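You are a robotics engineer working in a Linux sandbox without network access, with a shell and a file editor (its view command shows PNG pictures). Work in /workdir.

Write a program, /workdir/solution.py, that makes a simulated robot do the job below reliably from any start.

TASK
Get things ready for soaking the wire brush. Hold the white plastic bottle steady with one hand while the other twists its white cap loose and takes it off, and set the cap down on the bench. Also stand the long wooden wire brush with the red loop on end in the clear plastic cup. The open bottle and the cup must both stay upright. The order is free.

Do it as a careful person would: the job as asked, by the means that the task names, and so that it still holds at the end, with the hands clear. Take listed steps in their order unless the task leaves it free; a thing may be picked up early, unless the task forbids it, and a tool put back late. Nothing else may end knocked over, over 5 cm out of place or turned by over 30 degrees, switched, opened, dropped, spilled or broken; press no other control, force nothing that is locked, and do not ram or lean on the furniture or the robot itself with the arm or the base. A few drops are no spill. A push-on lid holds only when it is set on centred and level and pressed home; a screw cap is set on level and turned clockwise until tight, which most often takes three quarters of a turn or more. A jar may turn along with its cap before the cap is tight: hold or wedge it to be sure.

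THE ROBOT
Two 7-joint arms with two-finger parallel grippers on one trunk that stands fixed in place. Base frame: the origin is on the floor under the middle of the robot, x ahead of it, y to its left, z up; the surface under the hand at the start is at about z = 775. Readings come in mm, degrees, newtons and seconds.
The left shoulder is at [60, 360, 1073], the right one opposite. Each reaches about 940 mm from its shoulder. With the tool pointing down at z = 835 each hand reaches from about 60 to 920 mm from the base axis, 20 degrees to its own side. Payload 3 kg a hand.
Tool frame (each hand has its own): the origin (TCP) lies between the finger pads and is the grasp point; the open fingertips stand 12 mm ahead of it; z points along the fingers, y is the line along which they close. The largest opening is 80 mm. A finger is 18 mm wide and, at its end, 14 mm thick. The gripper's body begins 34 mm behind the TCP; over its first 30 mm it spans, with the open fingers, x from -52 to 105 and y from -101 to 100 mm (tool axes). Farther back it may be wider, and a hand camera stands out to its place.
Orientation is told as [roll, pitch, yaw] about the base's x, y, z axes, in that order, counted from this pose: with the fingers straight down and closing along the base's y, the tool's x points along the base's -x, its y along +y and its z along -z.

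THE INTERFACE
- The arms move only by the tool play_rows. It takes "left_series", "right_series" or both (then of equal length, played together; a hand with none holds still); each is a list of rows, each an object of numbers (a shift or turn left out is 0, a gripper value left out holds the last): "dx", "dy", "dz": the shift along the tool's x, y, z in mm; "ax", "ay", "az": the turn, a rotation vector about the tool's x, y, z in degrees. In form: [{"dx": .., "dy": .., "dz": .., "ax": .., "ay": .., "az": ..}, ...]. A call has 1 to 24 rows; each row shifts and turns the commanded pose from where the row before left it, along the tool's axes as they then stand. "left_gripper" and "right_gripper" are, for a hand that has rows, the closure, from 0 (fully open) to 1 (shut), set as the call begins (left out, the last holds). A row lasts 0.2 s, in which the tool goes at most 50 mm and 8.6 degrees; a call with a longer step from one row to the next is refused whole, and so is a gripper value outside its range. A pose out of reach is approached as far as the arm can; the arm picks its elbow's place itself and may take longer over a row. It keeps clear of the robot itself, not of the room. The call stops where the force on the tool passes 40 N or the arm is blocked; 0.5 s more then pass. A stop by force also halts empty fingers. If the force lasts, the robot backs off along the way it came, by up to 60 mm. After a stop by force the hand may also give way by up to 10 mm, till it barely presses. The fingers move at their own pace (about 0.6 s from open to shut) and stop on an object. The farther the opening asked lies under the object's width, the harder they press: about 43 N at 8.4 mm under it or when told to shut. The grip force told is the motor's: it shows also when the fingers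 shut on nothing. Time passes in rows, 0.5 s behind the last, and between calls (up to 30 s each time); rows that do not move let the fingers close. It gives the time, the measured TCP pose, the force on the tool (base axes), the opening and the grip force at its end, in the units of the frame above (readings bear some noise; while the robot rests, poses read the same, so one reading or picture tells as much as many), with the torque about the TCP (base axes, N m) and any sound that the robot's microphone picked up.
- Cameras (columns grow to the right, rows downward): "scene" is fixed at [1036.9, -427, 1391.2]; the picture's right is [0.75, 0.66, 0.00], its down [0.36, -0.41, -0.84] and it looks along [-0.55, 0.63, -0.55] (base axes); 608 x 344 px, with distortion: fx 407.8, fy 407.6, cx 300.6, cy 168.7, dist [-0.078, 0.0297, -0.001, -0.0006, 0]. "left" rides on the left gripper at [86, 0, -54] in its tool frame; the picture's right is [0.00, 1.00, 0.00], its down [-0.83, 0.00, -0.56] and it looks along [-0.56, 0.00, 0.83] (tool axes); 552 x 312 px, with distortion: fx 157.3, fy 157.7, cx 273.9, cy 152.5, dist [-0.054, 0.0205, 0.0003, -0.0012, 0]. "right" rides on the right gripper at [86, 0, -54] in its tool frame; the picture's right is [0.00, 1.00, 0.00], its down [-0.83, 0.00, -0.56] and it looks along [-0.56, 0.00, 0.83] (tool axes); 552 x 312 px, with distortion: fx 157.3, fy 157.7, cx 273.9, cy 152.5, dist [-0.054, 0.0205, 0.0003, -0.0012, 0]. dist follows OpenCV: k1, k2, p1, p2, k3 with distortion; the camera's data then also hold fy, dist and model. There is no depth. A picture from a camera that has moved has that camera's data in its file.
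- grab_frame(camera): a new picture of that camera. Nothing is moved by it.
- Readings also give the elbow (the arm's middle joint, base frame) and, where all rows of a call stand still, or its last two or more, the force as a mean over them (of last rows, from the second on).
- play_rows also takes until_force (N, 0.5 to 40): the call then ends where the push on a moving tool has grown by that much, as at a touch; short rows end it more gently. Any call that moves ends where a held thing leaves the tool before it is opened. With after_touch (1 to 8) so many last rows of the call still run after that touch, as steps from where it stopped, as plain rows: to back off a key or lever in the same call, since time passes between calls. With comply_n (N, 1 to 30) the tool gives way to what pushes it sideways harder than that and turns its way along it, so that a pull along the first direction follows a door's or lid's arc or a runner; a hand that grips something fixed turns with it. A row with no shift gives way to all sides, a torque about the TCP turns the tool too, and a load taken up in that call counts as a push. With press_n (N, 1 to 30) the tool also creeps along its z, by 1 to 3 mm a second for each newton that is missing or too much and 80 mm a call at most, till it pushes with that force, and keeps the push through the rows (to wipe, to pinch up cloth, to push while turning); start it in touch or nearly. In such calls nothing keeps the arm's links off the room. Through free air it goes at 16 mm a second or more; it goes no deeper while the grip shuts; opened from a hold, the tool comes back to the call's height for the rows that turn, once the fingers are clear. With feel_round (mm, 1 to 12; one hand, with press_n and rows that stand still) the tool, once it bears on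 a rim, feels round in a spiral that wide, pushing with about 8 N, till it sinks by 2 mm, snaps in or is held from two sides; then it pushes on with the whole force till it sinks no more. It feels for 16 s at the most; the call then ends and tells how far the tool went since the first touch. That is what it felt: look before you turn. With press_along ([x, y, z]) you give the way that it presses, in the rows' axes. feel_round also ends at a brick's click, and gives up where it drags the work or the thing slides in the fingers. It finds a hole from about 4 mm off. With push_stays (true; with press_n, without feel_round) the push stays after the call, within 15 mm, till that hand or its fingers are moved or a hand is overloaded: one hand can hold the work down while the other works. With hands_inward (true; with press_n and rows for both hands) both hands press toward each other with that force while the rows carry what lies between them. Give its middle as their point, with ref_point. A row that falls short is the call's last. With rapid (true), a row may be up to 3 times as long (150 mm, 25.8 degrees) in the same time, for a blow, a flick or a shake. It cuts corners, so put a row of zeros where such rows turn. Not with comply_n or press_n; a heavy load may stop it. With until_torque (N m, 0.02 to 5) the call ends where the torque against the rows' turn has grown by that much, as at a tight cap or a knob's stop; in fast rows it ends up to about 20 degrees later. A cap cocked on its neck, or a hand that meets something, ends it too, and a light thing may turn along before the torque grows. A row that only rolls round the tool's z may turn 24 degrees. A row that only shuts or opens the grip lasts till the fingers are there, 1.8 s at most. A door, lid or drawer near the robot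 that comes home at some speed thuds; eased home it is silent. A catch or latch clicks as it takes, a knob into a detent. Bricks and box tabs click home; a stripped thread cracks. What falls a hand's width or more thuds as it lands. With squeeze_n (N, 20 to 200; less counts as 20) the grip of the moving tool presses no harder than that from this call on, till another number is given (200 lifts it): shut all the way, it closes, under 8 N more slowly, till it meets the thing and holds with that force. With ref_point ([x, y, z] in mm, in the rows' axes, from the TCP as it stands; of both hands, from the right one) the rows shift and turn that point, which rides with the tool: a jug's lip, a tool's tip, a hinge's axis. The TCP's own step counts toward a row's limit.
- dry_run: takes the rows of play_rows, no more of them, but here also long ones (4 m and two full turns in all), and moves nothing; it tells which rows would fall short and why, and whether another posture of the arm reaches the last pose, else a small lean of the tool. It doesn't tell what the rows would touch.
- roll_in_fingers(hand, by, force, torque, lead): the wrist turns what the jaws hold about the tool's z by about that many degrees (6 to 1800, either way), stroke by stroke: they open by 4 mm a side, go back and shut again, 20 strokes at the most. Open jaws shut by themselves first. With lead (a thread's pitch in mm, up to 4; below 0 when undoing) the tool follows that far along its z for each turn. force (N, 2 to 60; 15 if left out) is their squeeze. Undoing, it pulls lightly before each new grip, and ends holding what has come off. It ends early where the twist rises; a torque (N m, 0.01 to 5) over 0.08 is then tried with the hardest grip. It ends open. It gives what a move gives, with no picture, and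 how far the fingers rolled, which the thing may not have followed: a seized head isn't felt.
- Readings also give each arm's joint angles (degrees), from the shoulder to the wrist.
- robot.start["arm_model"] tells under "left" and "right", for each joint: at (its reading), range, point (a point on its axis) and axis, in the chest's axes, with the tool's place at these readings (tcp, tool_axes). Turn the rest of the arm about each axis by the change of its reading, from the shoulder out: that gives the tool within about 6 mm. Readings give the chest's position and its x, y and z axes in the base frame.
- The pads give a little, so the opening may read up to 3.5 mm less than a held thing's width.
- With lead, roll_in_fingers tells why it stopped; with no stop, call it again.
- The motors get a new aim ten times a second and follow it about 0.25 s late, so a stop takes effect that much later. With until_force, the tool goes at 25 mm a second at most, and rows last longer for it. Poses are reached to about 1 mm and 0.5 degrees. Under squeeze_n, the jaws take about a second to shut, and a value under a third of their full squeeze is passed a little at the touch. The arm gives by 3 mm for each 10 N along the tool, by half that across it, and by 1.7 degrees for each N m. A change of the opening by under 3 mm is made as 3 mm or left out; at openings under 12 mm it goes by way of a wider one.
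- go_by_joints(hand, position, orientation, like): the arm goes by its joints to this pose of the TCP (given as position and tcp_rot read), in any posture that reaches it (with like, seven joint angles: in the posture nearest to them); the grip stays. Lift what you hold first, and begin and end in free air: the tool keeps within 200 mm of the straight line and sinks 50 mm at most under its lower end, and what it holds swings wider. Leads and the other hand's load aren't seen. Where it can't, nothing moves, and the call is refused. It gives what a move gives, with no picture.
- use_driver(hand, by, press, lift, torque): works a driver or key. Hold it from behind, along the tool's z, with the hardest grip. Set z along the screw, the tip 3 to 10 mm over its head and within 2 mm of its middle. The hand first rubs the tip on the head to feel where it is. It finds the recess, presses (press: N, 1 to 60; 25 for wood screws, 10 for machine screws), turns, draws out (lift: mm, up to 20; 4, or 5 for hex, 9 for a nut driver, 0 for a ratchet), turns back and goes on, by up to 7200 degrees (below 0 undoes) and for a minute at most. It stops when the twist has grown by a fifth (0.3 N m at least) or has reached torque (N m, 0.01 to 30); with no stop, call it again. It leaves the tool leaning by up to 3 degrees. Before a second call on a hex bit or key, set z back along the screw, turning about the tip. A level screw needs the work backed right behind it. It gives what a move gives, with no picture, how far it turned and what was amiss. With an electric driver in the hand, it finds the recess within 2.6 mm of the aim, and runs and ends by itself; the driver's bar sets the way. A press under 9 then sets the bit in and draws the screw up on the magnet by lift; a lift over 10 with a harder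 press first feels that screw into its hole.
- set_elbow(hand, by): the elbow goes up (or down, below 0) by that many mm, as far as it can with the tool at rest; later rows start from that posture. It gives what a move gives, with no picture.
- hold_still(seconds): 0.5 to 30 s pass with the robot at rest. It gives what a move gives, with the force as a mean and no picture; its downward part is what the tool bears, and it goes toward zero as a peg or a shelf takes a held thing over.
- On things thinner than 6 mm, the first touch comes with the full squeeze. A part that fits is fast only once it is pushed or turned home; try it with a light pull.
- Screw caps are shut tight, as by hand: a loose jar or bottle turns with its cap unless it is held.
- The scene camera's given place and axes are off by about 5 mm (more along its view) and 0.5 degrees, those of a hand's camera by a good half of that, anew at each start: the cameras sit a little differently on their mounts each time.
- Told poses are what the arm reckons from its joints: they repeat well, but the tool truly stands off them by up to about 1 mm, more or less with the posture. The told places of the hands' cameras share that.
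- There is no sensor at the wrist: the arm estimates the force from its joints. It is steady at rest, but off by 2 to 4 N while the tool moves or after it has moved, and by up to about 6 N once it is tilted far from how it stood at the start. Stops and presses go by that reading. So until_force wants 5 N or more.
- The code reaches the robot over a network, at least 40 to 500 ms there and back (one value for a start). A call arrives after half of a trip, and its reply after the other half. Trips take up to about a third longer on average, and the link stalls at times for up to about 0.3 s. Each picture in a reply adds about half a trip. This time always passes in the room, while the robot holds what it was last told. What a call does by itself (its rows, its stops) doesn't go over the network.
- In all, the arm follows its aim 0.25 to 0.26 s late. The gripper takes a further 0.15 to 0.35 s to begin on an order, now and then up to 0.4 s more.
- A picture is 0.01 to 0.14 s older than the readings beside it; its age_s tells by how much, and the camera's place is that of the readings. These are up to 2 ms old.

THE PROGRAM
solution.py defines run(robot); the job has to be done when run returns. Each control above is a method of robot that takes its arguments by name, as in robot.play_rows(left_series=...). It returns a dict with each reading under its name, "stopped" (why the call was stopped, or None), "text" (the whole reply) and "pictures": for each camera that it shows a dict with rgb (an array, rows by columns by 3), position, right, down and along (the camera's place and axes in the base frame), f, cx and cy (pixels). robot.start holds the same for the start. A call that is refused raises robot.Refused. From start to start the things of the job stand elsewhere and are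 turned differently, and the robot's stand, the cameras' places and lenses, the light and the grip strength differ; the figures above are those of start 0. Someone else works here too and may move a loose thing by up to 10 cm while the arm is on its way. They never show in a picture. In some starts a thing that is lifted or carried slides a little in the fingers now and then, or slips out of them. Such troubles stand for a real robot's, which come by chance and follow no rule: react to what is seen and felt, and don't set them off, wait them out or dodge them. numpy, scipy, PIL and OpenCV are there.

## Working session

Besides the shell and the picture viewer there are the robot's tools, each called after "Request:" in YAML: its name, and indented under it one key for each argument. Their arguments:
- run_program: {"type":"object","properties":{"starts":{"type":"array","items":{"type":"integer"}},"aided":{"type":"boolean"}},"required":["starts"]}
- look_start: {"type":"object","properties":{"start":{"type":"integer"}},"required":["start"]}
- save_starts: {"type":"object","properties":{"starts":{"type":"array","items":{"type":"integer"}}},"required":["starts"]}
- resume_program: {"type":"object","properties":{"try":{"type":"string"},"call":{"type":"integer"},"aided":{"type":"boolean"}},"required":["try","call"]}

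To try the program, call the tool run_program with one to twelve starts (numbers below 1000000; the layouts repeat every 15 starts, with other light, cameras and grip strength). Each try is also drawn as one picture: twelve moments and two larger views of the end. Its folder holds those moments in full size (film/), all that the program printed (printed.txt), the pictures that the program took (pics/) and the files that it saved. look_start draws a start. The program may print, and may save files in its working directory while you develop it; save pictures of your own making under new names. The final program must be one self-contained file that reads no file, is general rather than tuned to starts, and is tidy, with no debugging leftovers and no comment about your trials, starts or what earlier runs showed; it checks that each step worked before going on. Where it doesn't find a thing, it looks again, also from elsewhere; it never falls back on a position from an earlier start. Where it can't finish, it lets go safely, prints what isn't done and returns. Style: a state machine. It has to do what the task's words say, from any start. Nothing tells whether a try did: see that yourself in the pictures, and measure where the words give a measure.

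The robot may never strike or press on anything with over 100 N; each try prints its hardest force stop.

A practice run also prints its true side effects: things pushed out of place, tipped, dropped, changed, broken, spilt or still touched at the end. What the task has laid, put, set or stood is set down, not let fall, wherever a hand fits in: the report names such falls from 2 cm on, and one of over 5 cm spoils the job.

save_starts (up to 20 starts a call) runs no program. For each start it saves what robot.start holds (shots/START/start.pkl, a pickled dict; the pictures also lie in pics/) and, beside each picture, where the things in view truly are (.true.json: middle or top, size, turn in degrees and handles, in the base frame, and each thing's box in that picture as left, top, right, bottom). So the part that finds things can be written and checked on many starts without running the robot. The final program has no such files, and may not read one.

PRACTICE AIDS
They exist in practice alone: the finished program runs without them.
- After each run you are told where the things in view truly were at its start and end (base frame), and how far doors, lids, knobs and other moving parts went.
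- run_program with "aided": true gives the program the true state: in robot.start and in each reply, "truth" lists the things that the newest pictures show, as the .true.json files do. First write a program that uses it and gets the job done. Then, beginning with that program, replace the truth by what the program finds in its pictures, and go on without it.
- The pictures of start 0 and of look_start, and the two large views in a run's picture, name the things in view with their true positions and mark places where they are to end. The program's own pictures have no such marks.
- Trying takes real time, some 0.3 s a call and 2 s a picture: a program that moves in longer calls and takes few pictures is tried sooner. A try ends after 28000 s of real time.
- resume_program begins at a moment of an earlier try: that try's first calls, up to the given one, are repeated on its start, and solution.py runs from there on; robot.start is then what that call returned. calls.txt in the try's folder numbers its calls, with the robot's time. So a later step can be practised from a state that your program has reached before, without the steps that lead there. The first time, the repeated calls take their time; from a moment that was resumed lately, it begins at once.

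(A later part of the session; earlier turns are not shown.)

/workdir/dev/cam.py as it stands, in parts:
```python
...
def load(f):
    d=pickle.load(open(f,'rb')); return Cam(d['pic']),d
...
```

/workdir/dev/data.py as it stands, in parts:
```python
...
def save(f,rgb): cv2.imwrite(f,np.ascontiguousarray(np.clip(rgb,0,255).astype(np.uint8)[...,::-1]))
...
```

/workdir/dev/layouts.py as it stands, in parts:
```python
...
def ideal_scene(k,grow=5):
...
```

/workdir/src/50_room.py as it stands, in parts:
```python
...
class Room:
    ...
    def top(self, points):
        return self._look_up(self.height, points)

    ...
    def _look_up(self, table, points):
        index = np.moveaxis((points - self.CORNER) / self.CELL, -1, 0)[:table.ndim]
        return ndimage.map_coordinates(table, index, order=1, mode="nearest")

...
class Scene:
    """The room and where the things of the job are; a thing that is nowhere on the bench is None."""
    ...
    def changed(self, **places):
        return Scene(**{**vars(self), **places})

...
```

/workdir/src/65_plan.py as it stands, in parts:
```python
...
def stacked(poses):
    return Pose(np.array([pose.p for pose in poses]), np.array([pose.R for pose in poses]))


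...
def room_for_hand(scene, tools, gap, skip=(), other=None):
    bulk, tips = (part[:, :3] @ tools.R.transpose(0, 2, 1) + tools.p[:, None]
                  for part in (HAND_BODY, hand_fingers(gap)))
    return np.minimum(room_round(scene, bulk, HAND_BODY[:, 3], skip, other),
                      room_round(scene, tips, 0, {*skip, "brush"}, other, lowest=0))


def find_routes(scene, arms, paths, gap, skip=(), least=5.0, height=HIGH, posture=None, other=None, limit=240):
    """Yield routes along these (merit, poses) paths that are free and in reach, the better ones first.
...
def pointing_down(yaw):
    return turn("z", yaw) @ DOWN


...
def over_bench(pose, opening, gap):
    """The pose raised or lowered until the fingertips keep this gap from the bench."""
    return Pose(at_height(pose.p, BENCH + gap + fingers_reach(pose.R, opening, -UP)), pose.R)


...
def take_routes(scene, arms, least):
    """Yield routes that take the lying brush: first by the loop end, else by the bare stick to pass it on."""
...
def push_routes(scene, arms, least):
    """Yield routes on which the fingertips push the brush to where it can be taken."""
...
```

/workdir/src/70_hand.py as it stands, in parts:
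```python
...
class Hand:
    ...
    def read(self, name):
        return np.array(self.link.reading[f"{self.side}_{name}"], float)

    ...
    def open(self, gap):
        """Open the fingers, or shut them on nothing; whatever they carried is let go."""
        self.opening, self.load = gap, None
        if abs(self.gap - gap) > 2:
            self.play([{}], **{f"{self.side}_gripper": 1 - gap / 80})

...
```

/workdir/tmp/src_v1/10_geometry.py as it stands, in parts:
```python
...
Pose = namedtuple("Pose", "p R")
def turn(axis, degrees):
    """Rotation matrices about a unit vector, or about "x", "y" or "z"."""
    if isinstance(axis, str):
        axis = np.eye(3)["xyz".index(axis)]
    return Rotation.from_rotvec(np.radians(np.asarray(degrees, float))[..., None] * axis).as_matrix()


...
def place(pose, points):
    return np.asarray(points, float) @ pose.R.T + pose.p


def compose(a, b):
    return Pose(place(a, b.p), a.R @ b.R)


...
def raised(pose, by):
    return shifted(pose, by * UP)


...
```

```bash
cd /workdir && cat src/30_round.py src/40_brush.py; cat dev/mc.py; cat tmp/plan_all.py; cat dev/layouts.py; cat dev/data.py
```

```text
# ---------------------------------------------------------------- finding round things

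# parts: convex profiles as (radius, height over the foot); contrast: its pallor against the bench;
# enough: the outline score from which it counts as found
Round = namedtuple("Round", "name parts contrast enough")
BOTTLE_BODY = [(37.5, 1), (37.5, 97), (14, 137)]
BOTTLE = Round("bottle", [BOTTLE_BODY, [(17, 145), (17, 161)]], 0.5, 0.38)
OPEN_BOTTLE = Round("bottle", [BOTTLE_BODY, [(14, 143), (14, 158)]], 0.5, 0.38)
CUP = Round("cup", [[(29, 1), (39, 110)]], 0.2, 0.42)
CAP = Round("cap", [[(17, 1), (17, 16)]], 0.5, 0.52)
CANISTER_LID = Round("canister", [[(22.5, 42), (22.5, 52)]], 0.5, 0.22)


def outline(view, feet, profile, per_leg):
    """Closed pixel outlines of a convex round body that stands on each of these feet."""
    radius, height = np.array(profile, float).T
    away = view.origin - feet
    reach = np.hypot(away[:, :1], away[:, 1:2]) + 1e-6
    over = away[:, 2:] - height
    slope = -np.diff(radius) / np.diff(height)
    graze = np.arccos(np.clip((radius[:-1] - slope * over[:, :-1]) / reach, -1, 1))
    corners = np.hstack([np.pi * (over[:, :1] < 0), graze, np.pi * (over[:, -1:] > 0)])
    nodes = np.arange(2 * len(radius))
    steps = np.linspace(0, nodes[-1], nodes[-1] * per_leg + 1)
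    blend = np.maximum(1 - np.abs(np.r_[steps[:0:-1], steps] - nodes[:, None]), 0)
    angle = np.repeat(corners, 2, 1)[:, 1:-1] @ blend * np.r_[-np.ones(len(steps) - 1), np.ones(len(steps))]
    angle += np.arctan2(away[:, 1:2], away[:, :1])
    r, z = np.repeat(radius, 2) @ blend, np.repeat(height, 2) @ blend
    return view.project(feet[:, None] + np.stack([r * np.cos(angle), r * np.sin(angle), z + 0 * angle], -1))


def outline_score(views, thing, feet, spread, per_leg):
    """How well the thing's outline parts pale from less pale, about 0 to 1, at each foot."""
    found = seen = 0
    for view in views:
        gap = np.maximum(spread * view.detail(feet + 60 * UP), 1.3)
        uv = np.concatenate([np.stack([o[:, :-1], o[:, 1:]]) for o in
                             (outline(view, feet, part, per_leg) for part in thing.parts)], 2)
        middle, edge = uv.mean(0), uv[1] - uv[0]
        length = np.linalg.norm(edge, axis=-1) + 1e-6
        outward = edge[..., ::-1] * [-1, 1] * (gap[:, None] / length)[..., None]
        step = sample(view.pallor, middle - outward) - sample(view.pallor, middle + outward)
        weight = length / length.sum(1, keepdims=True) * (sample(view.open, middle + outward) > 0.99)
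        found = found + (weight * np.tanh(step / thing.contrast)).sum(1)
        seen = seen + weight.sum(1)
    return found / (seen + 0.3)


def square_grid(centre, span, step):
    steps = np.arange(-span, span + step / 2, step)
    return centre + np.array([(x, y, 0) for x in steps for y in steps])


def refine_round(views, thing, foot):
    for span, step, spread in ((10, 2.5, 3.5), (3, 0.75, 0), (1, 0.25, 0)):
        feet = square_grid(foot, span, step)
        scores = outline_score(views, thing, feet, spread, 14)
        foot = feet[scores.argmax()]
    return foot, scores.max()


def peaks(points, scores, count, apart):
    """Indices of the best points that keep a distance from each other."""
    scores, picked = scores.copy(), []
    while len(picked) < count and np.isfinite(scores).any():
        picked.append(scores.argmax())
        scores[np.linalg.norm(points - points[picked[-1]], axis=1) < apart] = -np.inf
    return picked


def find_round(views, thing, feet):
    """The foot point of a round thing that stands near any of these, or None."""
    if not len(feet):
        return None
    scores = outline_score(views, thing, feet, 7, 6)
    foot, score = max((refine_round(views, thing, feet[i]) for i in peaks(feet, scores, 4, 25)), key=lambda f: f[1])
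    return foot if score > thing.enough else None


def score_near(views, thing, foot):
    return outline_score(views, thing, square_grid(foot, 5, 1), 0, 14).max()


def shows_round(views, thing, foot):
    """Whether any view bears out that the thing stands at this foot."""
    return any(score_near([view], thing, foot) > 0.6 * thing.enough for view in views)

# ---------------------------------------------------------------- finding the brush

# The brush's own frame: x runs from its middle to the bristle end, z is up as it lies.
BRUSH_TIP = np.array([104.0, -5.0, 7.0])
KNOT = np.array([-24.6, 12.1, 15.0])
LABEL = np.array([4.0, 3.4, 13.0])
LOOP = CubicSpline(np.arange(11), [
    (-30.7, 8.8, 15.8), (-45.9, 2.8, 15.8), (-62, 1.5, 15.3), (-74.8, 1.3, 14.2), (-83.3, 1.3, 13.8),
    (-90.2, -2.6, 11.8), (-91, -11.2, 7.5), (-80, -16.6, 4.5), (-64.1, -15.4, 7.3), (-49, -7.9, 14),
    (-29.8, 6.3, 14.9)])
BRUSH_SHAPE = np.vstack([box_points((-104, -6, 1), (104, 8, 13), 16), box_points((45, -21, 1), (95, -6, 13), 25),
                         LOOP(np.arange(11)), KNOT + ring(6, 3, 4)])


def brush_marks():
    """For each colour cue, points on the brush that show it (weight over 0) or don't."""
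    t = np.linspace(0, 10, 41)
    cord, beside = LOOP(t), np.cross(LOOP(t, 1), UP)
    beside *= 6 / np.linalg.norm(beside, axis=1, keepdims=True)
    red = np.vstack([cord, KNOT + ring(3.5, 0, 8)])
    bare = np.vstack([cord + beside, cord - beside, KNOT + ring(10, 0, 12)])
    bare = bare[cKDTree(red[:, :2]).query(bare[:, :2])[0] > 5.5]
    yellow = LABEL + [(x, y, 0) for x in (-7, -3.5, 0, 3.5, 7) for y in (-3.5, 0, 3.5)]
    border = LABEL + np.array([(x, y, 0) for x in (-7, 0, 7) for y in (-8, 8)]
                              + [(x, y, 0) for x in (-12, 12) for y in (-3.5, 0, 3.5)])

    def weighted(inside, outside, share):
        return np.vstack([inside, outside]), share * np.r_[np.full(len(inside), 1 / len(inside)),
                                                           np.full(len(outside), -0.7 / len(outside))]

    return {"red": weighted(red, bare, 0.65), "yellow": weighted(yellow, border, 0.35)}


BRUSH_MARKS = brush_marks()


def fit_brush(views, guess, pivot, scatter):
    """The brush pose near a guess that best shows its red loop and yellow label, and its score.

    scatter is how far it may be off, as shifts along and turns about its axes through pivot.
    """
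    random = np.random.default_rng(0)
    scatter = np.array(scatter, float)
    mean, shape = np.zeros(6), np.eye(6)
    for softness in (3, 3, 2, 2, 1.5, 1, 0.5, 0.5, 0, 0, 0, 0):
        tries = mean + np.vstack([np.zeros(6), random.normal(size=(900, 6))]) @ shape.T
        R = guess.R @ Rotation.from_rotvec(tries[:, 3:] * scatter[3:], degrees=True).as_matrix()
        p = place(guess, pivot + tries[:, :3] * scatter[:3]) - R @ pivot
        found = seen = 0
        for view, (cue, (points, weights)) in itertools.product(views, BRUSH_MARKS.items()):
            uv = view.project(points @ R.transpose(0, 2, 1) + p[:, None])
            detail = view.detail(place(guess, KNOT))
            picture = blur(getattr(view, cue) * view.open, max(softness * detail, 0.4))
            found = found + detail ** 2 * sample(picture, uv) @ weights
            seen = seen + detail ** 2 * (0.1 + sample(view.open, uv[0])) @ np.maximum(weights, 0)
        scores = found / seen
        order = np.argsort(0.004 * scores.max() * (tries ** 2).sum(1) - scores)[:50]
        mean = tries[order].mean(0)
        shape = np.linalg.cholesky(0.7 * np.cov(tries[order].T) + 0.3 * shape @ shape.T)
    return Pose(p[order[0]], R[order[0]]), scores[order[0]]


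def find_brush(views, room):
    """The best pose of the brush lying on the bench, and its score."""
    step, pivot = 3.0, np.array([-40.0, 0, 13])
    cells = square_grid(BENCH_MIDDLE + pivot[2] * UP, BENCH_SPAN + 60, step)
    size = int(round(np.sqrt(len(cells))))
    plans = {cue: blur(mean_cue(views, cue, cells).reshape(size, size), 0.7) for cue in BRUSH_MARKS}
    yaws = np.arange(0, 360, 6)
    scores = np.zeros((len(yaws), size, size), np.float32)
    for (i, yaw), (cue, (points, weights)) in itertools.product(enumerate(yaws), BRUSH_MARKS.items()):
        pattern = np.zeros((45, 45), np.float32)
        spots = np.round((points - pivot) @ turn("z", yaw).T / step).astype(int) + 22
        np.add.at(pattern, (spots[:, 0], spots[:, 1]), weights)
        scores[i] += cv2.filter2D(plans[cue], -1, pattern, borderType=cv2.BORDER_CONSTANT)
    best_yaw = yaws[scores.argmax(0).ravel()]
    lying_low = np.all([room.top(cells + along * heading(best_yaw)) < BENCH + 50 for along in (-40, 40, 110)], 0)
    fits = []
    for i in peaks(cells, scores.max(0).ravel() * lying_low, 3, 30):
        R = turn("z", best_yaw[i])
        fits.append(fit_brush(views, Pose(cells[i] - R @ pivot, R), pivot, (4, 4, 0, 0, 0, 5)))
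    return max(fits, key=lambda fit: fit[1])


def loop_shows_over(views, cup):
    """Whether there is a place in the air over the cup's rim that several views show red."""
    points = np.vstack([square_grid(at_height(cup, z), 78, 3) for z in range(894, 966, 3)])
    red, seen = np.array([view.read("red", points) for view in views]).transpose(1, 0, 2)
    agreeing = ((red > 0.4) * seen).sum(0)
    return bool((agreeing >= np.maximum(0.4 * seen.sum(0), 3)).sum() > 8)
# mc.py part parts kind n : planner success after random moves
exec(open('/workdir/tmp/plan_all.py').read().split("if __name__")[0])
def legal(sc,what):
    if what=='brush':
        pts=place(sc.brush,BRUSH_SHAPE); return sc.clearance(pts,{'brush'}).min()>4 and sc.room._look_up(sc.room.bench.astype(float),pts).min()>.5
    f=getattr(sc,what); return sc.clearance((f+15*UP)[None],{what})[0]>46 and sc.room._look_up(sc.room.bench.astype(float),f+ring(40,0,8)).min()>.5
def moved(sc,what,rnd,kind):
    for _ in range(500):
        d=rnd.uniform(50,100)*heading(rnd.uniform(0,360))
        if kind=='drop': new=sc.changed(brush=Pose(at_height((sc.brush.p+sc.cup)/2+rnd.normal(size=3)*90,BENCH),turn('z',rnd.uniform(0,360))))
        else: new=sc.changed(**{what: shifted(sc.brush,d) if what=='brush' else getattr(sc,what)+d})
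        if legal(new,what): return new
def cases(kind,n):
    for i in range(n):
        k=i%15; yield i,k,np.random.default_rng(i)
if __name__=='__main__':
    part,parts,kind,n=int(sys.argv[1]),int(sys.argv[2]),sys.argv[3],int(sys.argv[4]); base={}
    for i,k,rnd in cases(kind,n):
        if k%parts!=part: continue
        t=time.time(); out=[]
        if kind in('brush','drop'):
            if k not in base: base[k]=bottle_plan(ideal_scene(k),[])
            sc=moved(base[k],'brush',rnd,kind)
        else:
            sc=moved(ideal_scene(k),kind,rnd,kind); sc=sc and bottle_plan(sc,out)
        if sc is None: continue
        pickle.dump({a:b for a,b in vars(sc).items() if a!='room'}|{'brush':tuple(sc.brush)},open(f'/workdir/tmp/mc/{kind}_{i}.pkl','wb'))
        ok=brush_plan(sc,out) and sc.cap is not None
        print(i,k,'OK ' if ok else 'BAD',f'{time.time()-t:.0f}s',' '.join(o.split()[0] for o in out),flush=True)
DBG={}
exec(open('/workdir/dev/data.py').read()); exec(open('/workdir/dev/layouts.py').read())
def first(g):
    return next(iter(g),None)
def brush_plan(sc,out):
    for step in range(3):
      t=time.time()
      for least in (14,9,5):
        r=first(take_routes(sc,ARMS,least))
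        if r:
            g=compose(inverse(r.poses[-1]),sc.brush); arm=r.arm
            out.append(f"  take({least}) [{time.time()-t:.1f}s] s={held_at(g):.0f} {desc(r)}")
            s=first(stand_routes(sc,arm,g))
            if s: out.append(f'  stand {desc(s._replace(poses=s.poses[:-1]))}'); return True
            tk=next(a for a in ARMS if a is not arm); o,k=first(pass_plans(sc,arm,tk,g))
            g=compose(inverse(k.poses[-1]),compose(o.poses[-1],g)); arm=tk
            s=first(stand_routes(sc,arm,g))
            out.append(f"  pass m={o.merit:.0f},{k.merit:.0f} stand {desc(s._replace(poses=s.poses[:-1]))}"); return True
        kind='push'; r=first(push_routes(sc,ARMS,least))
        if r:
            b=DBG[id(r.poses)]
            out.append(f"  {kind}({least}) op={r.opening} [{time.time()-t:.1f}s] {(b.p-sc.brush.p).round()} {angle_between(b.R,sc.brush.R):.0f}deg {desc(r)}"); sc=sc.changed(brush=b); break
      else:
        out.append(f"  NONE [{time.time()-t:.1f}s]"); return False
def bottle_plan(sc,out):
    t=time.time(); home=sc.bottle
    p=first(opening_plans(sc,ARMS,home,10))
    if not p:
        m=first(room_making_routes(sc,ARMS,home))
        if m:
            to=at_height(m.poses[-1].p,BENCH); out.append(f"  move {distance(to,home):.0f} to {to[:2]}"); sc=sc.changed(bottle=to); p=first(opening_plans(sc,ARMS,home,10))
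        else: p=first(opening_plans(sc,ARMS,home,4)); out.append('  tight')
    if not p: out.append('  NO OPENING'); return sc
    hold,tw=p; c=first(cap_routes(sc,tw.arm,raised(tw.poses[-1],CAP_LIFT),tw.postures[-1],hold.arm.spheres(hold.postures[-1],76),home))
    out.append(f"  hold [{time.time()-t:.1f}s] {desc(hold)} cap {c.poses[-1].p[:2]}")
    sc=sc.changed(cap=at_height(c.poses[-1].p,BENCH))
    if distance(sc.bottle,home)>40:
        m=first(homing_routes(sc,ARMS,home)); out.append(f"  home {m and desc(m)}"); sc=sc.changed(bottle=home)
    return sc
if __name__=='__main__':
  for k in map(int,sys.argv[1:]):
    sc=ideal_scene(k); out=[f"== {k} {LAY[k]}"]; sc=bottle_plan(sc,out); brush_plan(sc,out)
    print('\n'.join(out),flush=True)
LAY={0:((530,115),(698,-48),(803,104,0),(0,0)),1:((376,-45),(538,32),(845,7,-79),(-150,0)),2:((557,-117),(618,29),(847,-133,-88),(-50,-100)),
3:((638,74),(705,-78),(883,-49,-102),(0,-50)),4:((652,-35),(635,102),(896,56,-86),(-50,0)),5:((410,-97),(427,80),(808,-57,-107),(-100,-50)),
6:((541,-86),(713,69),(531,91,79),(0,-50)),7:((525,48),(606,-88),(779,-55,-107),(-100,-50)),8:((520,-97),(652,-16),(823,-90,76),(0,-100)),
9:((409,81),(536,73),(819,-82,-87),(-100,-50)),10:((603,-7),(837,-40),(753,4,0),(-50,-100)),11:((581,-125),(715,-54),(595,54,92),(0,-100)),
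12:((523,19),(642,40),(846,-54,80),(-50,-50)),13:((595,76),(707,-27),(803,54,0),(0,-50)),14:((411,81),(470,-91),(845,-1,-71),(-100,-50))}
def ideal_scene(k,grow=5):
    b,c,br,off=LAY[k]; o=np.array([*off,0.])
    r=Room.__new__(Room)
    index = np.stack(np.meshgrid(*map(np.arange, r.SHAPE[:2]), [0], indexing="ij"), -1)[:, :, 0]
    r.cells=r.CORNER+r.CELL*index; x,y,_=np.moveaxis(r.cells-o,-1,0)
    r.bench=(x>450)&(x<1080); r.views=[]
    r.blocks=r._blocks_at(r.DRYER_BULK,3,660+o[0],-240+o[1],0)
    r.blocks+=[cylinder(np.array([x,y,0])+o,101,841) for x,y in((572,314),(773,326),(975,320),(580,516),(780,525))]
    r.blocks+=[cylinder(np.array([x,y,0])+o,23,827) for x,y in((890,-100),(940,-100))]
    r.blocks+=[Block(Pose(o+[490,-140,0],np.eye(3)),np.array([35,35]),3,855),Block(Pose(o+[920,165,0],np.eye(3)),np.array([60,50]),3,800)]
    r._canisters=lambda t:[]; r._carve=lambda s:r._heights([])+np.pad([[5]],((0,199),(0,259))); g=globals(); mc=g['mean_cue']; g['mean_cue']=lambda *a:np.ones(r.SHAPE[:2]); r.finish([]); g['mean_cue']=mc
    return Scene(r,at_height(b,775),at_height(c,775),Pose(at_height(br,775),turn('z',br[2]+90)))
START=pickle.load(open('/workdir/shots/0/start.pkl','rb'))
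ARMS=[Arm(START,s) for s in HANDS]
def desc(r): return f"{r.arm.side} p={r.poses[-1].p.round()} yaw={yaw_of(r.poses[-1]):.0f} tilt={np.degrees(np.arccos(min(1,-r.poses[-1].R[2,2]))):.0f} m={r.merit:.0f} q={r.postures[-1].round()}"
import glob,pickle,json,sys,time,re
import numpy as np
DBG={}
def held_at(g): return inverse(g).p[0]
for f in sorted(glob.glob('/workdir/src/[1-8]*.py')): exec(compile(open(f).read().replace('take.merit))\n','take.merit)); DBG[id(found[-1].poses)] = pushed\n'),f,'exec'))
HANDS=('left','right')
np.set_printoptions(suppress=True,precision=1,linewidth=170)
def tool_of(r,h): return Pose(np.array(r[h+'_position'],float),Rotation.from_euler('xyz',r[h+'_tcp_rot'],degrees=True).as_matrix()@DOWN)
def mk(d,err=np.zeros(3)):
    h=d['cam']
    v=View(d['pic']) if h=='scene' else View(d['pic'],tool_of(d['read'],h),d['read'][h+'_finger_gap'],err)
    v.cam=h; v.truth=d['truth']; v.rgb=d['pic']['rgb']; v.d=d
    return v
def run_views(run,calib=True):
    ds=[pickle.load(open(f,'rb')) for f in sorted(glob.glob(run+'/shot_*.pkl'))]
    err={'scene':None}
    for h in HANDS:
        vs=[mk(d) for d in ds if d['cam']==h and d['read'][h+'_finger_gap']>70][:3]
        err[h]=find_mount_error(vs)[0] if vs and calib else np.zeros(3)
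    return [mk(d,err[d['cam']]) for d in ds],err
def save(f,rgb): cv2.imwrite(f,np.ascontiguousarray(np.clip(rgb,0,255).astype(np.uint8)[...,::-1]))
def brush_truth(t):
    t=t['brass brush']; return Pose(at_height(t['centre'],BENCH),turn('z',t['yaw']+90))
def direction(b): return np.degrees(np.arctan2(b.R[1,0],b.R[0,0]))
```

```bash
cd /workdir && cat dev/hook.py dev/build.sh dev/lg.py; ls dev tmp tmp/mc | head -150
```

```text
# ---- dev only
import pickle, time, warnings
warnings.simplefilter('ignore')
np.set_printoptions(suppress=True, precision=1, linewidth=200)
TRUTH = {}
_call = Link.call
_n = [0]
_state = ['']
LOG = open('log.txt', 'w')
def log(*a): print(*a, file=LOG, flush=True)
JOB = []
def _links(h):
    if not JOB or JOB[0].scene is None: return ''
    hand = JOB[0].hands[h]
    g = JOB[0].scene.clearance(hand.arm.links(hand.posture[None])[0]) - hand.arm.RADII
    return f'L{g.argmin()}={g.min():.0f}' if g.min() < 40 else ''
def _hooked(self, control, **a):
    for t in self.robot.start.get('truth') or []: TRUTH.setdefault(t['name'], t)
    r = _call(self, control, **a)
    for t in r.get('truth') or []: TRUTH[t['name']] = t
    if control == 'grab_frame':
        _n[0] += 1
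        pickle.dump(dict(pic=r['pictures'][a['camera']], truth=dict(TRUTH), cam=a['camera'], state=_state[0],
                         read={k: v for k, v in self.reading.items() if k not in ('pictures', 'truth')}),
                    open(f"shot_{_n[0]:03d}_{a['camera']}.pkl", 'wb'))
        log('   shot', _n[0], a['camera'])
    elif 'left_position' in r:
        h = a.get('hand') or ('left' if 'left_series' in a else 'right')
        log(f"   {r['clock']:.0f}s {control} {h} {np.array(r[h+'_position'])} F={np.array(r[h+'_contact_force'])} gap={r[h+'_finger_gap']} {_links(h)} {'G' if 'until_force' in a else ''} {(r['stopped'] or '')[:60]}")
    return r
Link.call = _hooked
def _wrap_state(name):
    f = getattr(Job, name)
    def g(self):
        JOB[:] = [self]; _state[0] = name; t = time.process_time()
        log('==', name)
        try: return f(self)
        except Setback as e: log('!!', e); raise
        finally:
            log('   cpu', round(time.process_time() - t, 1))
            if name == 'survey' and self.scene:
                s = self.scene
                log('scene', s.bottle, s.cup, s.cap, s.brush and (s.brush.p, round(direction(s.brush))), s.brush_in_cup)
                log('truth', *[TRUTH[k]['centre'] for k in ('isopropyl bottle', 'rinse cup', 'isopropyl bottle cap', 'brass brush') if k in TRUTH])
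            if name not in ('survey', 'choose', 'clear_hands', 'prepare', 'finish'): print(name, end=' ')
    setattr(Job, name, g)
for _s in State: _wrap_state(_s.name.lower())
def _wrap_fn(name, show):
    f = globals()[name]
    def g(*a, **k):
        r = f(*a, **k); log('   ', name, show(a, r)); return r
    globals()[name] = g
_fr = find_round
def find_round(views, thing, feet):
    r = _fr(views, thing._replace(enough=-9), feet)
    if r is None: return None
    sc = outline_score(views, thing, r[None], 0, 14)[0]
    log('    round', thing.name, r[:2], f'{sc:.2f}', [round(float(outline_score([v], thing, square_grid(r, 5, 1), 0, 14).max()), 2) for v in views] if len(views) < 3 else '')
    return r if sc > thing.enough else None
_wrap_fn('fit_brush', lambda a, r: f"{r[0].p} score {r[1]:.2f} centre {place(r[0],[0,0,11])} truth {TRUTH.get('brass brush',{}).get('centre')} turn {Rotation.from_matrix(a[1].R.T@r[0].R).as_rotvec(degrees=True)} tipshift {place(r[0],BRUSH_TIP)-place(a[1],BRUSH_TIP)}")
_enter = Hand.enter
def _e(self, route):
    log('   route', self.side, f'merit {route.merit:.0f}', [p.p for p in route.poses], 'yaw', round(yaw_of(route.poses[-1])), 'q', route.postures[-1]); _enter(self, route)
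Hand.enter = _e
_shut = Hand.shut_on
def _s(self, name):
    log('   q', self.posture); _shut(self, name)
Hand.shut_on = _s
def direction(b): return np.degrees(np.arctan2(b.R[1,0],b.R[0,0]))
#!/bin/bash
# build.sh [extra files...]
cd /workdir; cat src/*.py "$@" > solution.py; python -m py_compile solution.py && wc -l solution.py; rm -rf __pycache__
import sys,re
# lg.py run [states...]: the log without the survey's moves
want=sys.argv[2:]; st=''
for l in open(sys.argv[1]+'/log.txt'):
    l=l.rstrip()
    if l.startswith('=='): st=l[3:]
    if want and st not in want and not l.startswith(('!!','scene','truth')): continue
    if st in('survey','prepare','clear_hands','choose') and not want and (re.match(r'\s+(\d+s|shot|cpu)',l)): continue
    l=re.sub(r'array\(|\)|play_rows | +(?=[\],])','',l); l=re.sub(r'\[ +','[',l); l=re.sub(r' +',' ',l)
    print(l[:230])
dev:
base.py
build.sh
cam.py
data.py
exp.py
hook.py
inhand.py
kin.py
layouts.py
lg.py
mc.py
mont.py
offline.py
p1.py
p2.py
p3.py
shots.py
sub.py

tmp:
65_plan_drag.py
65_plan_old.py
a.png
a.txt
a0.png
a1.png
a2.png
b.png
b.txt
c1.py
c2.py
c3.py
c4.py
dbg.py
e1.py
ed1.py
ed2.py
ed3.py
incup.py
list.py
m.png
m0.png
m12.png
m6.png
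mc
o1
o2
plan_all.py
prof.py
room.py
room_0.png
room_1.png
room_2.png
room_4.png
room_5.png
room_6.png
src_v1
t.py
t1.py
t2.py
t3.py
t4.py
t5.py
t6.py

tmp/mc:
brush_0.pkl
brush_0.txt
brush_1.pkl
brush_1.txt
brush_10.pkl
brush_11.pkl
brush_12.pkl
brush_13.pkl
brush_14.pkl
brush_15.pkl
brush_16.pkl
brush_17.pkl
brush_18.pkl
brush_19.pkl
brush_2.pkl
brush_20.pkl
brush_21.pkl
brush_22.pkl
brush_23.pkl
brush_24.pkl
brush_25.pkl
brush_26.pkl
brush_27.pkl
brush_28.pkl
brush_29.pkl
brush_3.pkl
brush_30.pkl
brush_31.pkl
brush_32.pkl
brush_33.pkl
brush_34.pkl
brush_35.pkl
brush_36.pkl
brush_37.pkl
brush_38.pkl
brush_39.pkl
brush_4.pkl
brush_40.pkl
brush_41.pkl
brush_42.pkl
brush_43.pkl
brush_44.pkl
brush_45.pkl
brush_46.pkl
brush_47.pkl
brush_48.pkl
brush_49.pkl
brush_5.pkl
brush_50.pkl
brush_51.pkl
brush_52.pkl
brush_53.pkl
brush_54.pkl
brush_55.pkl
brush_56.pkl
brush_57.pkl
brush_58.pkl
brush_59.pkl
brush_6.pkl
brush_7.pkl
brush_8.pkl
brush_9.pkl
```

```bash
cd /workdir && cat > dev/draw.py <<'EOF'
# draw.py out kind i... : top views of saved cases
exec(open('/workdir/dev/data.py').read()); exec(open('/workdir/dev/layouts.py').read())
def load_case(kind,i):
    d=pickle.load(open(f'/workdir/tmp/mc/{kind}_{i}.pkl','rb')); d['brush']=Pose(*d['brush']); return Scene(ideal_scene(i%15).room,**d)
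def draw(sc,title='',extra=(),S=0.55):
    im=np.full((int(760*S),int(700*S),3),255,np.uint8)
    px=lambda p:(int((350-p[1])*S),int((1080-p[0])*S))
    yy,xx=np.mgrid[:im.shape[0],:im.shape[1]]; pts=np.stack([1080-yy/S,350-xx/S,0*xx+775],-1)
    h=sc.room.top(pts); b=sc.room._look_up(sc.room.bench.astype(float),pts)>.5
    im[b]=(235,215,180); im[h>780]=np.clip(200-(h[h>780]-775),0,255)[:,None]
    for f,r,c in((sc.bottle,38,(0,0,255)),(sc.cup,39,(0,160,160)),(sc.cap,17,(200,0,200))):
        if f is not None: cv2.circle(im,px(f),int(r*S),c,2)
    for br,col in [(sc.brush,(120,60,0))]+[(e,(0,150,0)) for e in extra]:
        if br is None: continue
        cv2.line(im,px(place(br,[-104,0,0])),px(place(br,[104,0,0])),col,4); cv2.line(im,px(place(br,[45,-14,0])),px(place(br,[95,-14,0])),(200,170,0),5)
        cv2.circle(im,px(place(br,[-75,-6,0])),6,(255,0,0),2)
    for x in range(400,1001,100): cv2.putText(im,str(x),(0,px((x,0))[1]),0,.35,(0,0,0))
    for y in range(-300,301,100): cv2.putText(im,str(y),(px((0,y))[0]-10,im.shape[0]-3),0,.35,(0,0,0))
    cv2.putText(im,title,(40,14),0,.5,(0,0,0)); return im
def sheet(ims,out,cols=4):
    ims=list(ims); ims+= [ims[0]*0]*(-len(ims)%cols); save(out,np.vstack([np.hstack(ims[i:i+cols]) for i in range(0,len(ims),cols)]))
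if __name__=='__main__':
    sheet([draw(load_case(sys.argv[2],int(i)),f'{i} L{int(i)%15}') for i in sys.argv[3:]],sys.argv[1])
EOF
python dev/draw.py tmp/a.png brush 3 18 33 48 12 27 13 28 43 58 19 34 39 46 51 53
```

```text
(no output)
```

View /workdir/tmp/a.png

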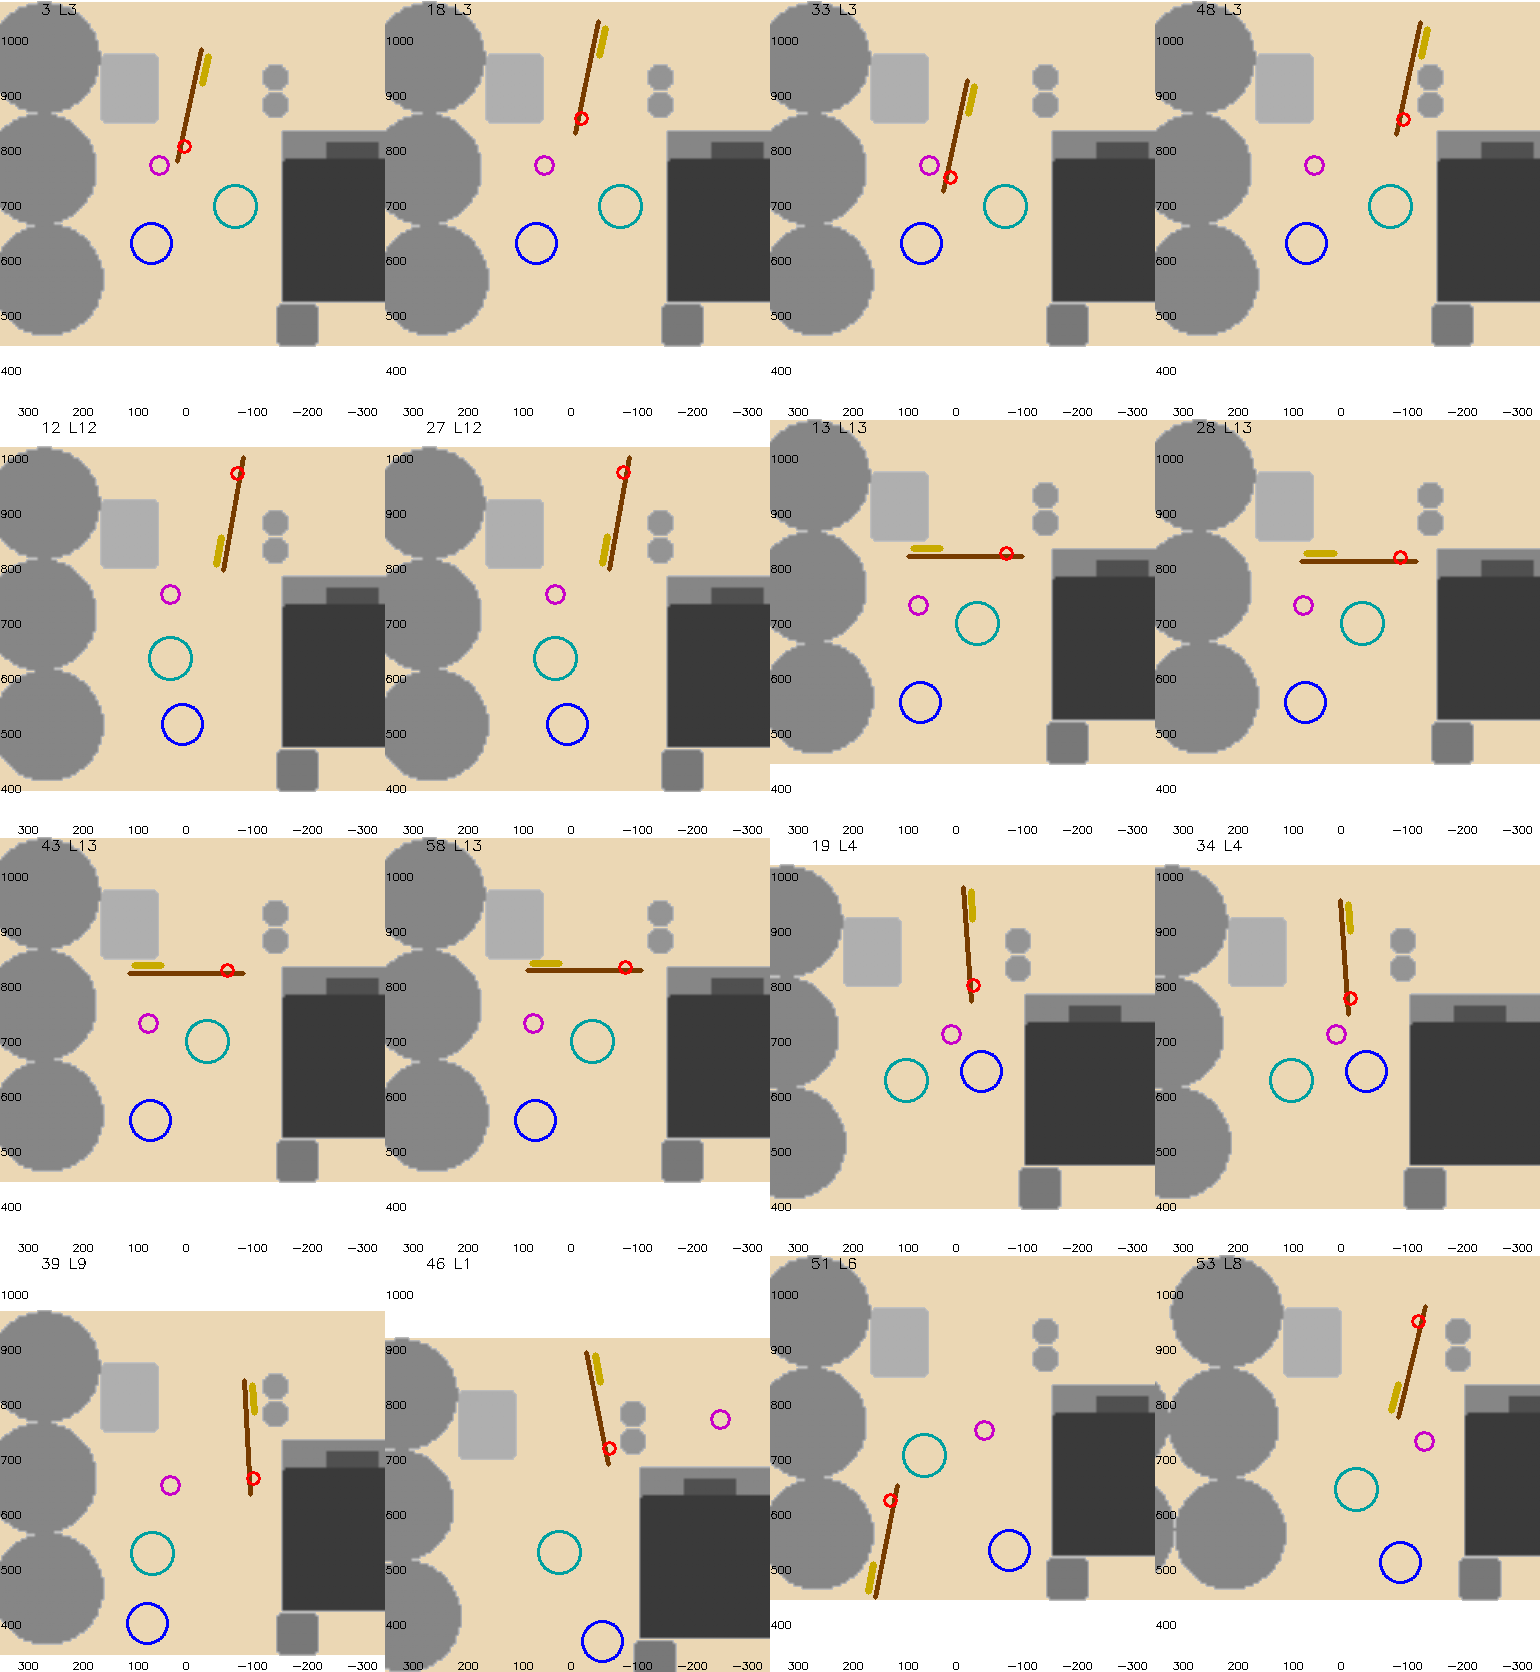

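```bash
cd /workdir && cat > tmp/t1.py <<'EOF'
exec(open('/workdir/dev/draw.py').read().split("if __name__")[0])
for i in map(int,sys.argv[1:]):
  sc0=load_case('brush',i)
  for name,sc in (('as is',sc0),('no cap',sc0.changed(cap=None))):
    out=[]
    for along,y in ((-103,1),(-68.5,-4.5),(-8,3),(14,3),(30,3),(58,-6.5),(72,-6.5),(86,-6.5)):
        paths=[]
        for tilt,flip,skew,roll in itertools.product(range(-48,49,4),(0,180),(0,-8,8),(0,-7,7)):
            g=compose(sc.brush,Pose(np.array([along,y,8.]),turn('z',skew)@turn('x',roll)@turn('y',-tilt)@pointing_down(180+flip)))
            g=over_bench(g,42,1.2); paths.append((-abs(roll)-abs(skew)*.8-.1*abs(tilt),[raised(g,100),g],(tilt,flip,skew,roll)))
        tag={id(p[1][-1]):p[2] for p in paths}
        r=next(find_routes(sc,ARMS,[p[:2] for p in paths],42,(),6,1180),None)
        if r: out.append(f"{along}:{r.arm.side[0]}{tag[id(r.poses[-1])]}c{room_for_hand(sc,stacked([r.poses[-1]]),42)[0]:.0f}")
    print(i,name,*out,flush=True)
    if out: break
EOF
export OMP_NUM_THREADS=1; (python tmp/t1.py 3 18 33 48 12 27 13 28 > tmp/o1 &  python tmp/t1.py 43 58 19 34 39 46 51 53 > tmp/o2; wait); cat tmp/o1 tmp/o2; grep -h -A1 '^scene' runs/0{10,11,22,26}*/log.txt | grep truth | head -0; for r in runs/0{10,11,22,26}_*; do echo $r; grep '^truth' $r/log.txt | uniq | cut -c1-140 | head -5; done
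```

```text
3 as is
3 no cap
18 as is
18 no cap
33 as is
33 no cap
48 as is
48 no cap
12 as is 58:r(-40, 180, 0, 7)c9 72:r(-40, 180, 0, 7)c13 86:r(-28, 180, 0, 0)c12
27 as is 58:r(-40, 180, 0, 7)c9 72:r(-36, 180, 0, 7)c15 86:r(-28, 180, 0, 0)c10
13 as is
13 no cap
28 as is -103:r(-16, 180, 8, -7)c10 -68.5:r(4, 0, 8, -7)c11 58:l(-24, 0, 0, -7)c13
43 as is -103:r(8, 0, 8, -7)c9 30:l(-24, 0, 0, -7)c11
58 as is
58 no cap
19 as is
19 no cap
34 as is -103:r(0, 0, 0, 0)c9 -68.5:l(24, 0, 0, -7)c10
39 as is
39 no cap
46 as is 58:r(28, 0, 8, -7)c8
51 as is
51 no cap
53 as is 58:r(-16, 0, 0, 0)c16 72:r(-12, 0, 0, 0)c18 86:r(-12, 180, 0, 0)c22
runs/010_start0
truth [530.0, 115.0, 854.0] [698.0, -48.0, 830.0] [530.0, 115.0, 928.0] [803.0, 104.0, 786.0]
truth [533.0, 116.0, 854.0] [698.0, -48.0, 830.0] [689.0, 96.0, 783.0] [803.0, 104.0, 786.0]
truth [533.0, 116.0, 854.0] [698.0, -48.0, 830.0] [689.0, 96.0, 783.0] [813.0, 18.0, 786.0]
truth [533.0, 116.0, 854.0] [698.0, -48.0, 830.0] [689.0, 96.0, 783.0] [717.0, -40.0, 877.0]
runs/010_start5
truth [410.0, -97.0, 854.0] [427.0, 80.0, 830.0] [410.0, -97.0, 928.0] [808.0, -57.0, 786.0]
truth [412.0, -98.0, 854.0] [427.0, 80.0, 830.0] [568.0, -54.0, 783.0] [808.0, -57.0, 786.0]
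truth [412.0, -98.0, 854.0] [427.0, 80.0, 830.0] [568.0, -54.0, 783.0] [824.0, -5.0, 786.0]
truth [412.0, -98.0, 854.0] [427.0, 80.0, 830.0] [568.0, -54.0, 783.0] [439.0, 97.0, 877.0]
runs/011_start1
truth [376.0, -45.0, 854.0] [538.0, 32.0, 830.0] [376.0, -45.0, 928.0] [845.0, 7.0, 786.0]
truth [377.0, -50.0, 854.0] [538.0, 32.0, 830.0] [511.0, 330.0, 795.0] [845.0, 7.0, 786.0]
truth [377.0, -50.0, 854.0] [538.0, 32.0, 830.0] [511.0, 330.0, 795.0] [845.0, 27.0, 786.0]
truth [377.0, -50.0, 854.0] [538.0, 32.0, 830.0] [511.0, 330.0, 795.0] [546.0, 15.0, 877.0]
runs/011_start2
truth [557.0, -117.0, 854.0] [618.0, 29.0, 830.0] [557.0, -117.0, 928.0] [847.0, -133.0, 786.0]
truth [557.0, -84.0, 854.0] [618.0, 29.0, 830.0] [557.0, -84.0, 928.0] [847.0, -133.0, 786.0]
truth [558.0, -84.0, 854.0] [618.0, 29.0, 830.0] [720.0, -45.0, 783.0] [847.0, -133.0, 786.0]
truth [558.0, -84.0, 854.0] [618.0, 29.0, 830.0] [720.0, -45.0, 783.0] [849.0, -111.0, 786.0]
truth [558.0, -84.0, 854.0] [618.0, 29.0, 830.0] [720.0, -45.0, 783.0] [624.0, 47.0, 877.0]
runs/011_start4
truth [652.0, -35.0, 854.0] [635.0, 102.0, 830.0] [652.0, -35.0, 928.0] [896.0, 56.0, 786.0]
truth [558.0, -1.0, 854.0] [635.0, 102.0, 830.0] [558.0, -1.0, 928.0] [896.0, 56.0, 786.0]
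truth [560.0, -2.0, 854.0] [635.0, 102.0, 830.0] [721.0, 19.0, 783.0] [896.0, 56.0, 786.0]
truth [651.0, -35.0, 854.0] [635.0, 102.0, 830.0] [721.0, 19.0, 783.0] [896.0, 56.0, 786.0]
truth [651.0, -35.0, 854.0] [635.0, 102.0, 830.0] [721.0, 19.0, 783.0] [339.0, 482.0, 1139.0]
runs/011_start9
truth [409.0, 81.0, 854.0] [536.0, 73.0, 830.0] [409.0, 81.0, 928.0] [819.0, -82.0, 786.0]
truth [410.0, 86.0, 854.0] [536.0, 73.0, 830.0] [640.0, 6.0, 783.0] [819.0, -82.0, 786.0]
truth [410.0, 86.0, 854.0] [536.0, 73.0, 830.0] [640.0, 6.0, 783.0] [822.0, -64.0, 786.0]
truth [410.0, 86.0, 854.0] [536.0, 73.0, 830.0] [640.0, 6.0, 783.0] [789.0, -64.0, 786.0]
truth [409.0, 85.0, 854.0] [534.0, 70.0, 830.0] [640.0, 6.0, 783.0] [463.0, 86.0, 790.0]
runs/022_start3
truth [638.0, 74.0, 854.0] [705.0, -78.0, 830.0] [638.0, 74.0, 928.0] [883.0, -49.0, 786.0]
truth [609.0, 89.0, 854.0] [705.0, -78.0, 830.0] [609.0, 89.0, 928.0] [883.0, -49.0, 786.0]
truth [610.0, 90.0, 854.0] [705.0, -78.0, 830.0] [781.0, 100.0, 783.0] [883.0, -49.0, 786.0]
truth [610.0, 90.0, 854.0] [705.0, -78.0, 830.0] [781.0, 100.0, 783.0] [335.0, -481.0, 1159.0]
truth [610.0, 90.0, 854.0] [705.0, -78.0, 830.0] [781.0, 100.0, 783.0] [335.0, -481.0, 1158.0]
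runs/022_start6
truth [541.0, -86.0, 854.0] [713.0, 69.0, 830.0] [541.0, -86.0, 928.0] [531.0, 91.0, 786.0]
truth [541.0, -86.0, 854.0] [713.0, 69.0, 830.0] [754.0, -43.0, 783.0] [531.0, 91.0, 786.0]
truth [541.0, -86.0, 854.0] [713.0, 69.0, 830.0] [754.0, -43.0, 783.0] [520.0, 45.0, 786.0]
truth [541.0, -86.0, 854.0] [713.0, 69.0, 830.0] [754.0, -43.0, 783.0] [398.0, -484.0, 1107.0]
truth [541.0, -86.0, 854.0] [713.0, 69.0, 830.0] [754.0, -43.0, 783.0] [686.0, 73.0, 873.0]
runs/022_start7
truth [525.0, 48.0, 854.0] [606.0, -88.0, 830.0] [525.0, 48.0, 928.0] [779.0, -55.0, 786.0]
truth [527.0, 47.0, 854.0] [606.0, -88.0, 830.0] [681.0, 61.0, 783.0] [779.0, -55.0, 786.0]
truth [527.0, 47.0, 854.0] [606.0, -88.0, 830.0] [681.0, 61.0, 783.0] [810.0, -15.0, 786.0]
truth [527.0, 47.0, 854.0] [606.0, -88.0, 830.0] [681.0, 61.0, 783.0] [594.0, -104.0, 877.0]
runs/022_start8
truth [520.0, -97.0, 854.0] [652.0, -16.0, 830.0] [520.0, -97.0, 928.0] [823.0, -90.0, 786.0]
truth [520.0, -98.0, 854.0] [652.0, -16.0, 830.0] [761.0, 40.0, 783.0] [823.0, -90.0, 786.0]
truth [520.0, -98.0, 854.0] [652.0, -16.0, 830.0] [761.0, 40.0, 783.0] [371.0, -484.0, 1169.0]
truth [520.0, -98.0, 854.0] [652.0, -16.0, 830.0] [761.0, 40.0, 783.0] [645.0, -46.0, 879.0]
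runs/026_start10
truth [603.0, -7.0, 854.0] [837.0, -40.0, 830.0] [603.0, -7.0, 928.0] [753.0, 4.0, 786.0]
truth [574.0, -24.0, 854.0] [837.0, -40.0, 830.0] [574.0, -24.0, 928.0] [753.0, 4.0, 786.0]
truth [573.0, -25.0, 854.0] [837.0, -40.0, 830.0] [398.0, -479.0, 1175.0] [753.0, 4.0, 786.0]
truth [573.0, -25.0, 854.0] [837.0, -40.0, 830.0] [457.0, -78.0, 783.0] [753.0, 4.0, 786.0]
truth [573.0, -25.0, 854.0] [837.0, -40.0, 830.0] [457.0, -78.0, 783.0] [817.0, -50.0, 880.0]
runs/026_start11
truth [581.0, -125.0, 854.0] [715.0, -54.0, 830.0] [581.0, -125.0, 928.0] [595.0, 54.0, 786.0]
truth [579.0, -128.0, 854.0] [715.0, -54.0, 830.0] [802.0, -139.0, 783.0] [595.0, 54.0, 786.0]
truth [579.0, -128.0, 854.0] [715.0, -54.0, 830.0] [802.0, -139.0, 783.0] [601.0, 23.0, 786.0]
truth [579.0, -128.0, 854.0] [715.0, -54.0, 830.0] [802.0, -139.0, 783.0] [702.0, -83.0, 880.0]
runs/026_start12
truth [523.0, 19.0, 854.0] [642.0, 40.0, 830.0] [523.0, 19.0, 928.0] [846.0, -54.0, 786.0]
truth [523.0, 19.0, 854.0] [642.0, 40.0, 830.0] [523.0, 19.0, 928.0] [756.0, -89.0, 786.0]
truth [522.0, 19.0, 854.0] [642.0, 40.0, 830.0] [740.0, 0.0, 783.0] [756.0, -89.0, 786.0]
runs/026_start13
truth [595.0, 76.0, 854.0] [707.0, -27.0, 830.0] [595.0, 76.0, 928.0] [803.0, 54.0, 786.0]
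truth [562.0, 74.0, 854.0] [707.0, -27.0, 830.0] [562.0, 74.0, 928.0] [803.0, 54.0, 786.0]
truth [562.0, 75.0, 854.0] [707.0, -27.0, 830.0] [395.0, 480.0, 1175.0] [803.0, 54.0, 786.0]
truth [562.0, 75.0, 854.0] [707.0, -27.0, 830.0] [517.0, -75.0, 783.0] [803.0, 54.0, 786.0]
truth [562.0, 75.0, 854.0] [691.0, 43.0, 830.0] [517.0, -75.0, 783.0] [803.0, 54.0, 786.0]
runs/026_start14
truth [411.0, 81.0, 854.0] [470.0, -91.0, 830.0] [411.0, 81.0, 928.0] [845.0, -1.0, 786.0]
truth [410.0, 81.0, 854.0] [470.0, -91.0, 830.0] [580.0, 42.0, 783.0] [845.0, -1.0, 786.0]
truth [410.0, 81.0, 854.0] [470.0, -91.0, 830.0] [580.0, 42.0, 783.0] [779.0, -8.0, 786.0]
truth [410.0, 81.0, 854.0] [470.0, -91.0, 830.0] [580.0, 42.0, 783.0] [450.0, -88.0, 877.0]
```

```bash
cd /workdir && cat > tmp/t1.py <<'EOF'
exec(open('/workdir/dev/draw.py').read().split("if __name__")[0])
first=lambda g:next(iter(g),None)
for i in map(int,sys.argv[1:]):
  sc0=load_case('brush',i); out=[]
  for name,sc in (('nocap',sc0.changed(cap=None)),('nobottle',sc0.changed(cap=None,bottle=None))):
    t=time.time()
    r=first(take_routes(sc,ARMS,7)); k='take'
    if not r: r=first(push_routes(sc,ARMS,7)); k='push'
    out.append(f"{name}:{k if r else '-'} [{time.time()-t:.0f}s]")
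    if r: break
  print(i,*out,flush=True)
EOF
export OMP_NUM_THREADS=1; (python tmp/t1.py 3 18 33 48 12 27 13 28 > tmp/o1 &  python tmp/t1.py 43 58 19 34 39 46 51 53 > tmp/o2; wait); cat tmp/o1 tmp/o2
```

```text
3 nocap:push [3s]
18 nocap:- [1s] nobottle:- [1s]
33 nocap:push [4s]
48 nocap:- [1s] nobottle:- [1s]
12 nocap:- [2s] nobottle:- [2s]
27 nocap:- [2s] nobottle:- [2s]
13 nocap:- [1s] nobottle:- [1s]
28 nocap:- [1s] nobottle:- [1s]
43 nocap:- [1s] nobottle:- [1s]
58 nocap:- [1s] nobottle:- [1s]
19 nocap:- [3s] nobottle:push [6s]
34 nocap:- [4s] nobottle:take [1s]
39 nocap:- [2s] nobottle:- [2s]
46 nocap:- [6s] nobottle:- [6s]
51 nocap:- [9s] nobottle:- [9s]
53 nocap:- [3s] nobottle:- [3s]
```

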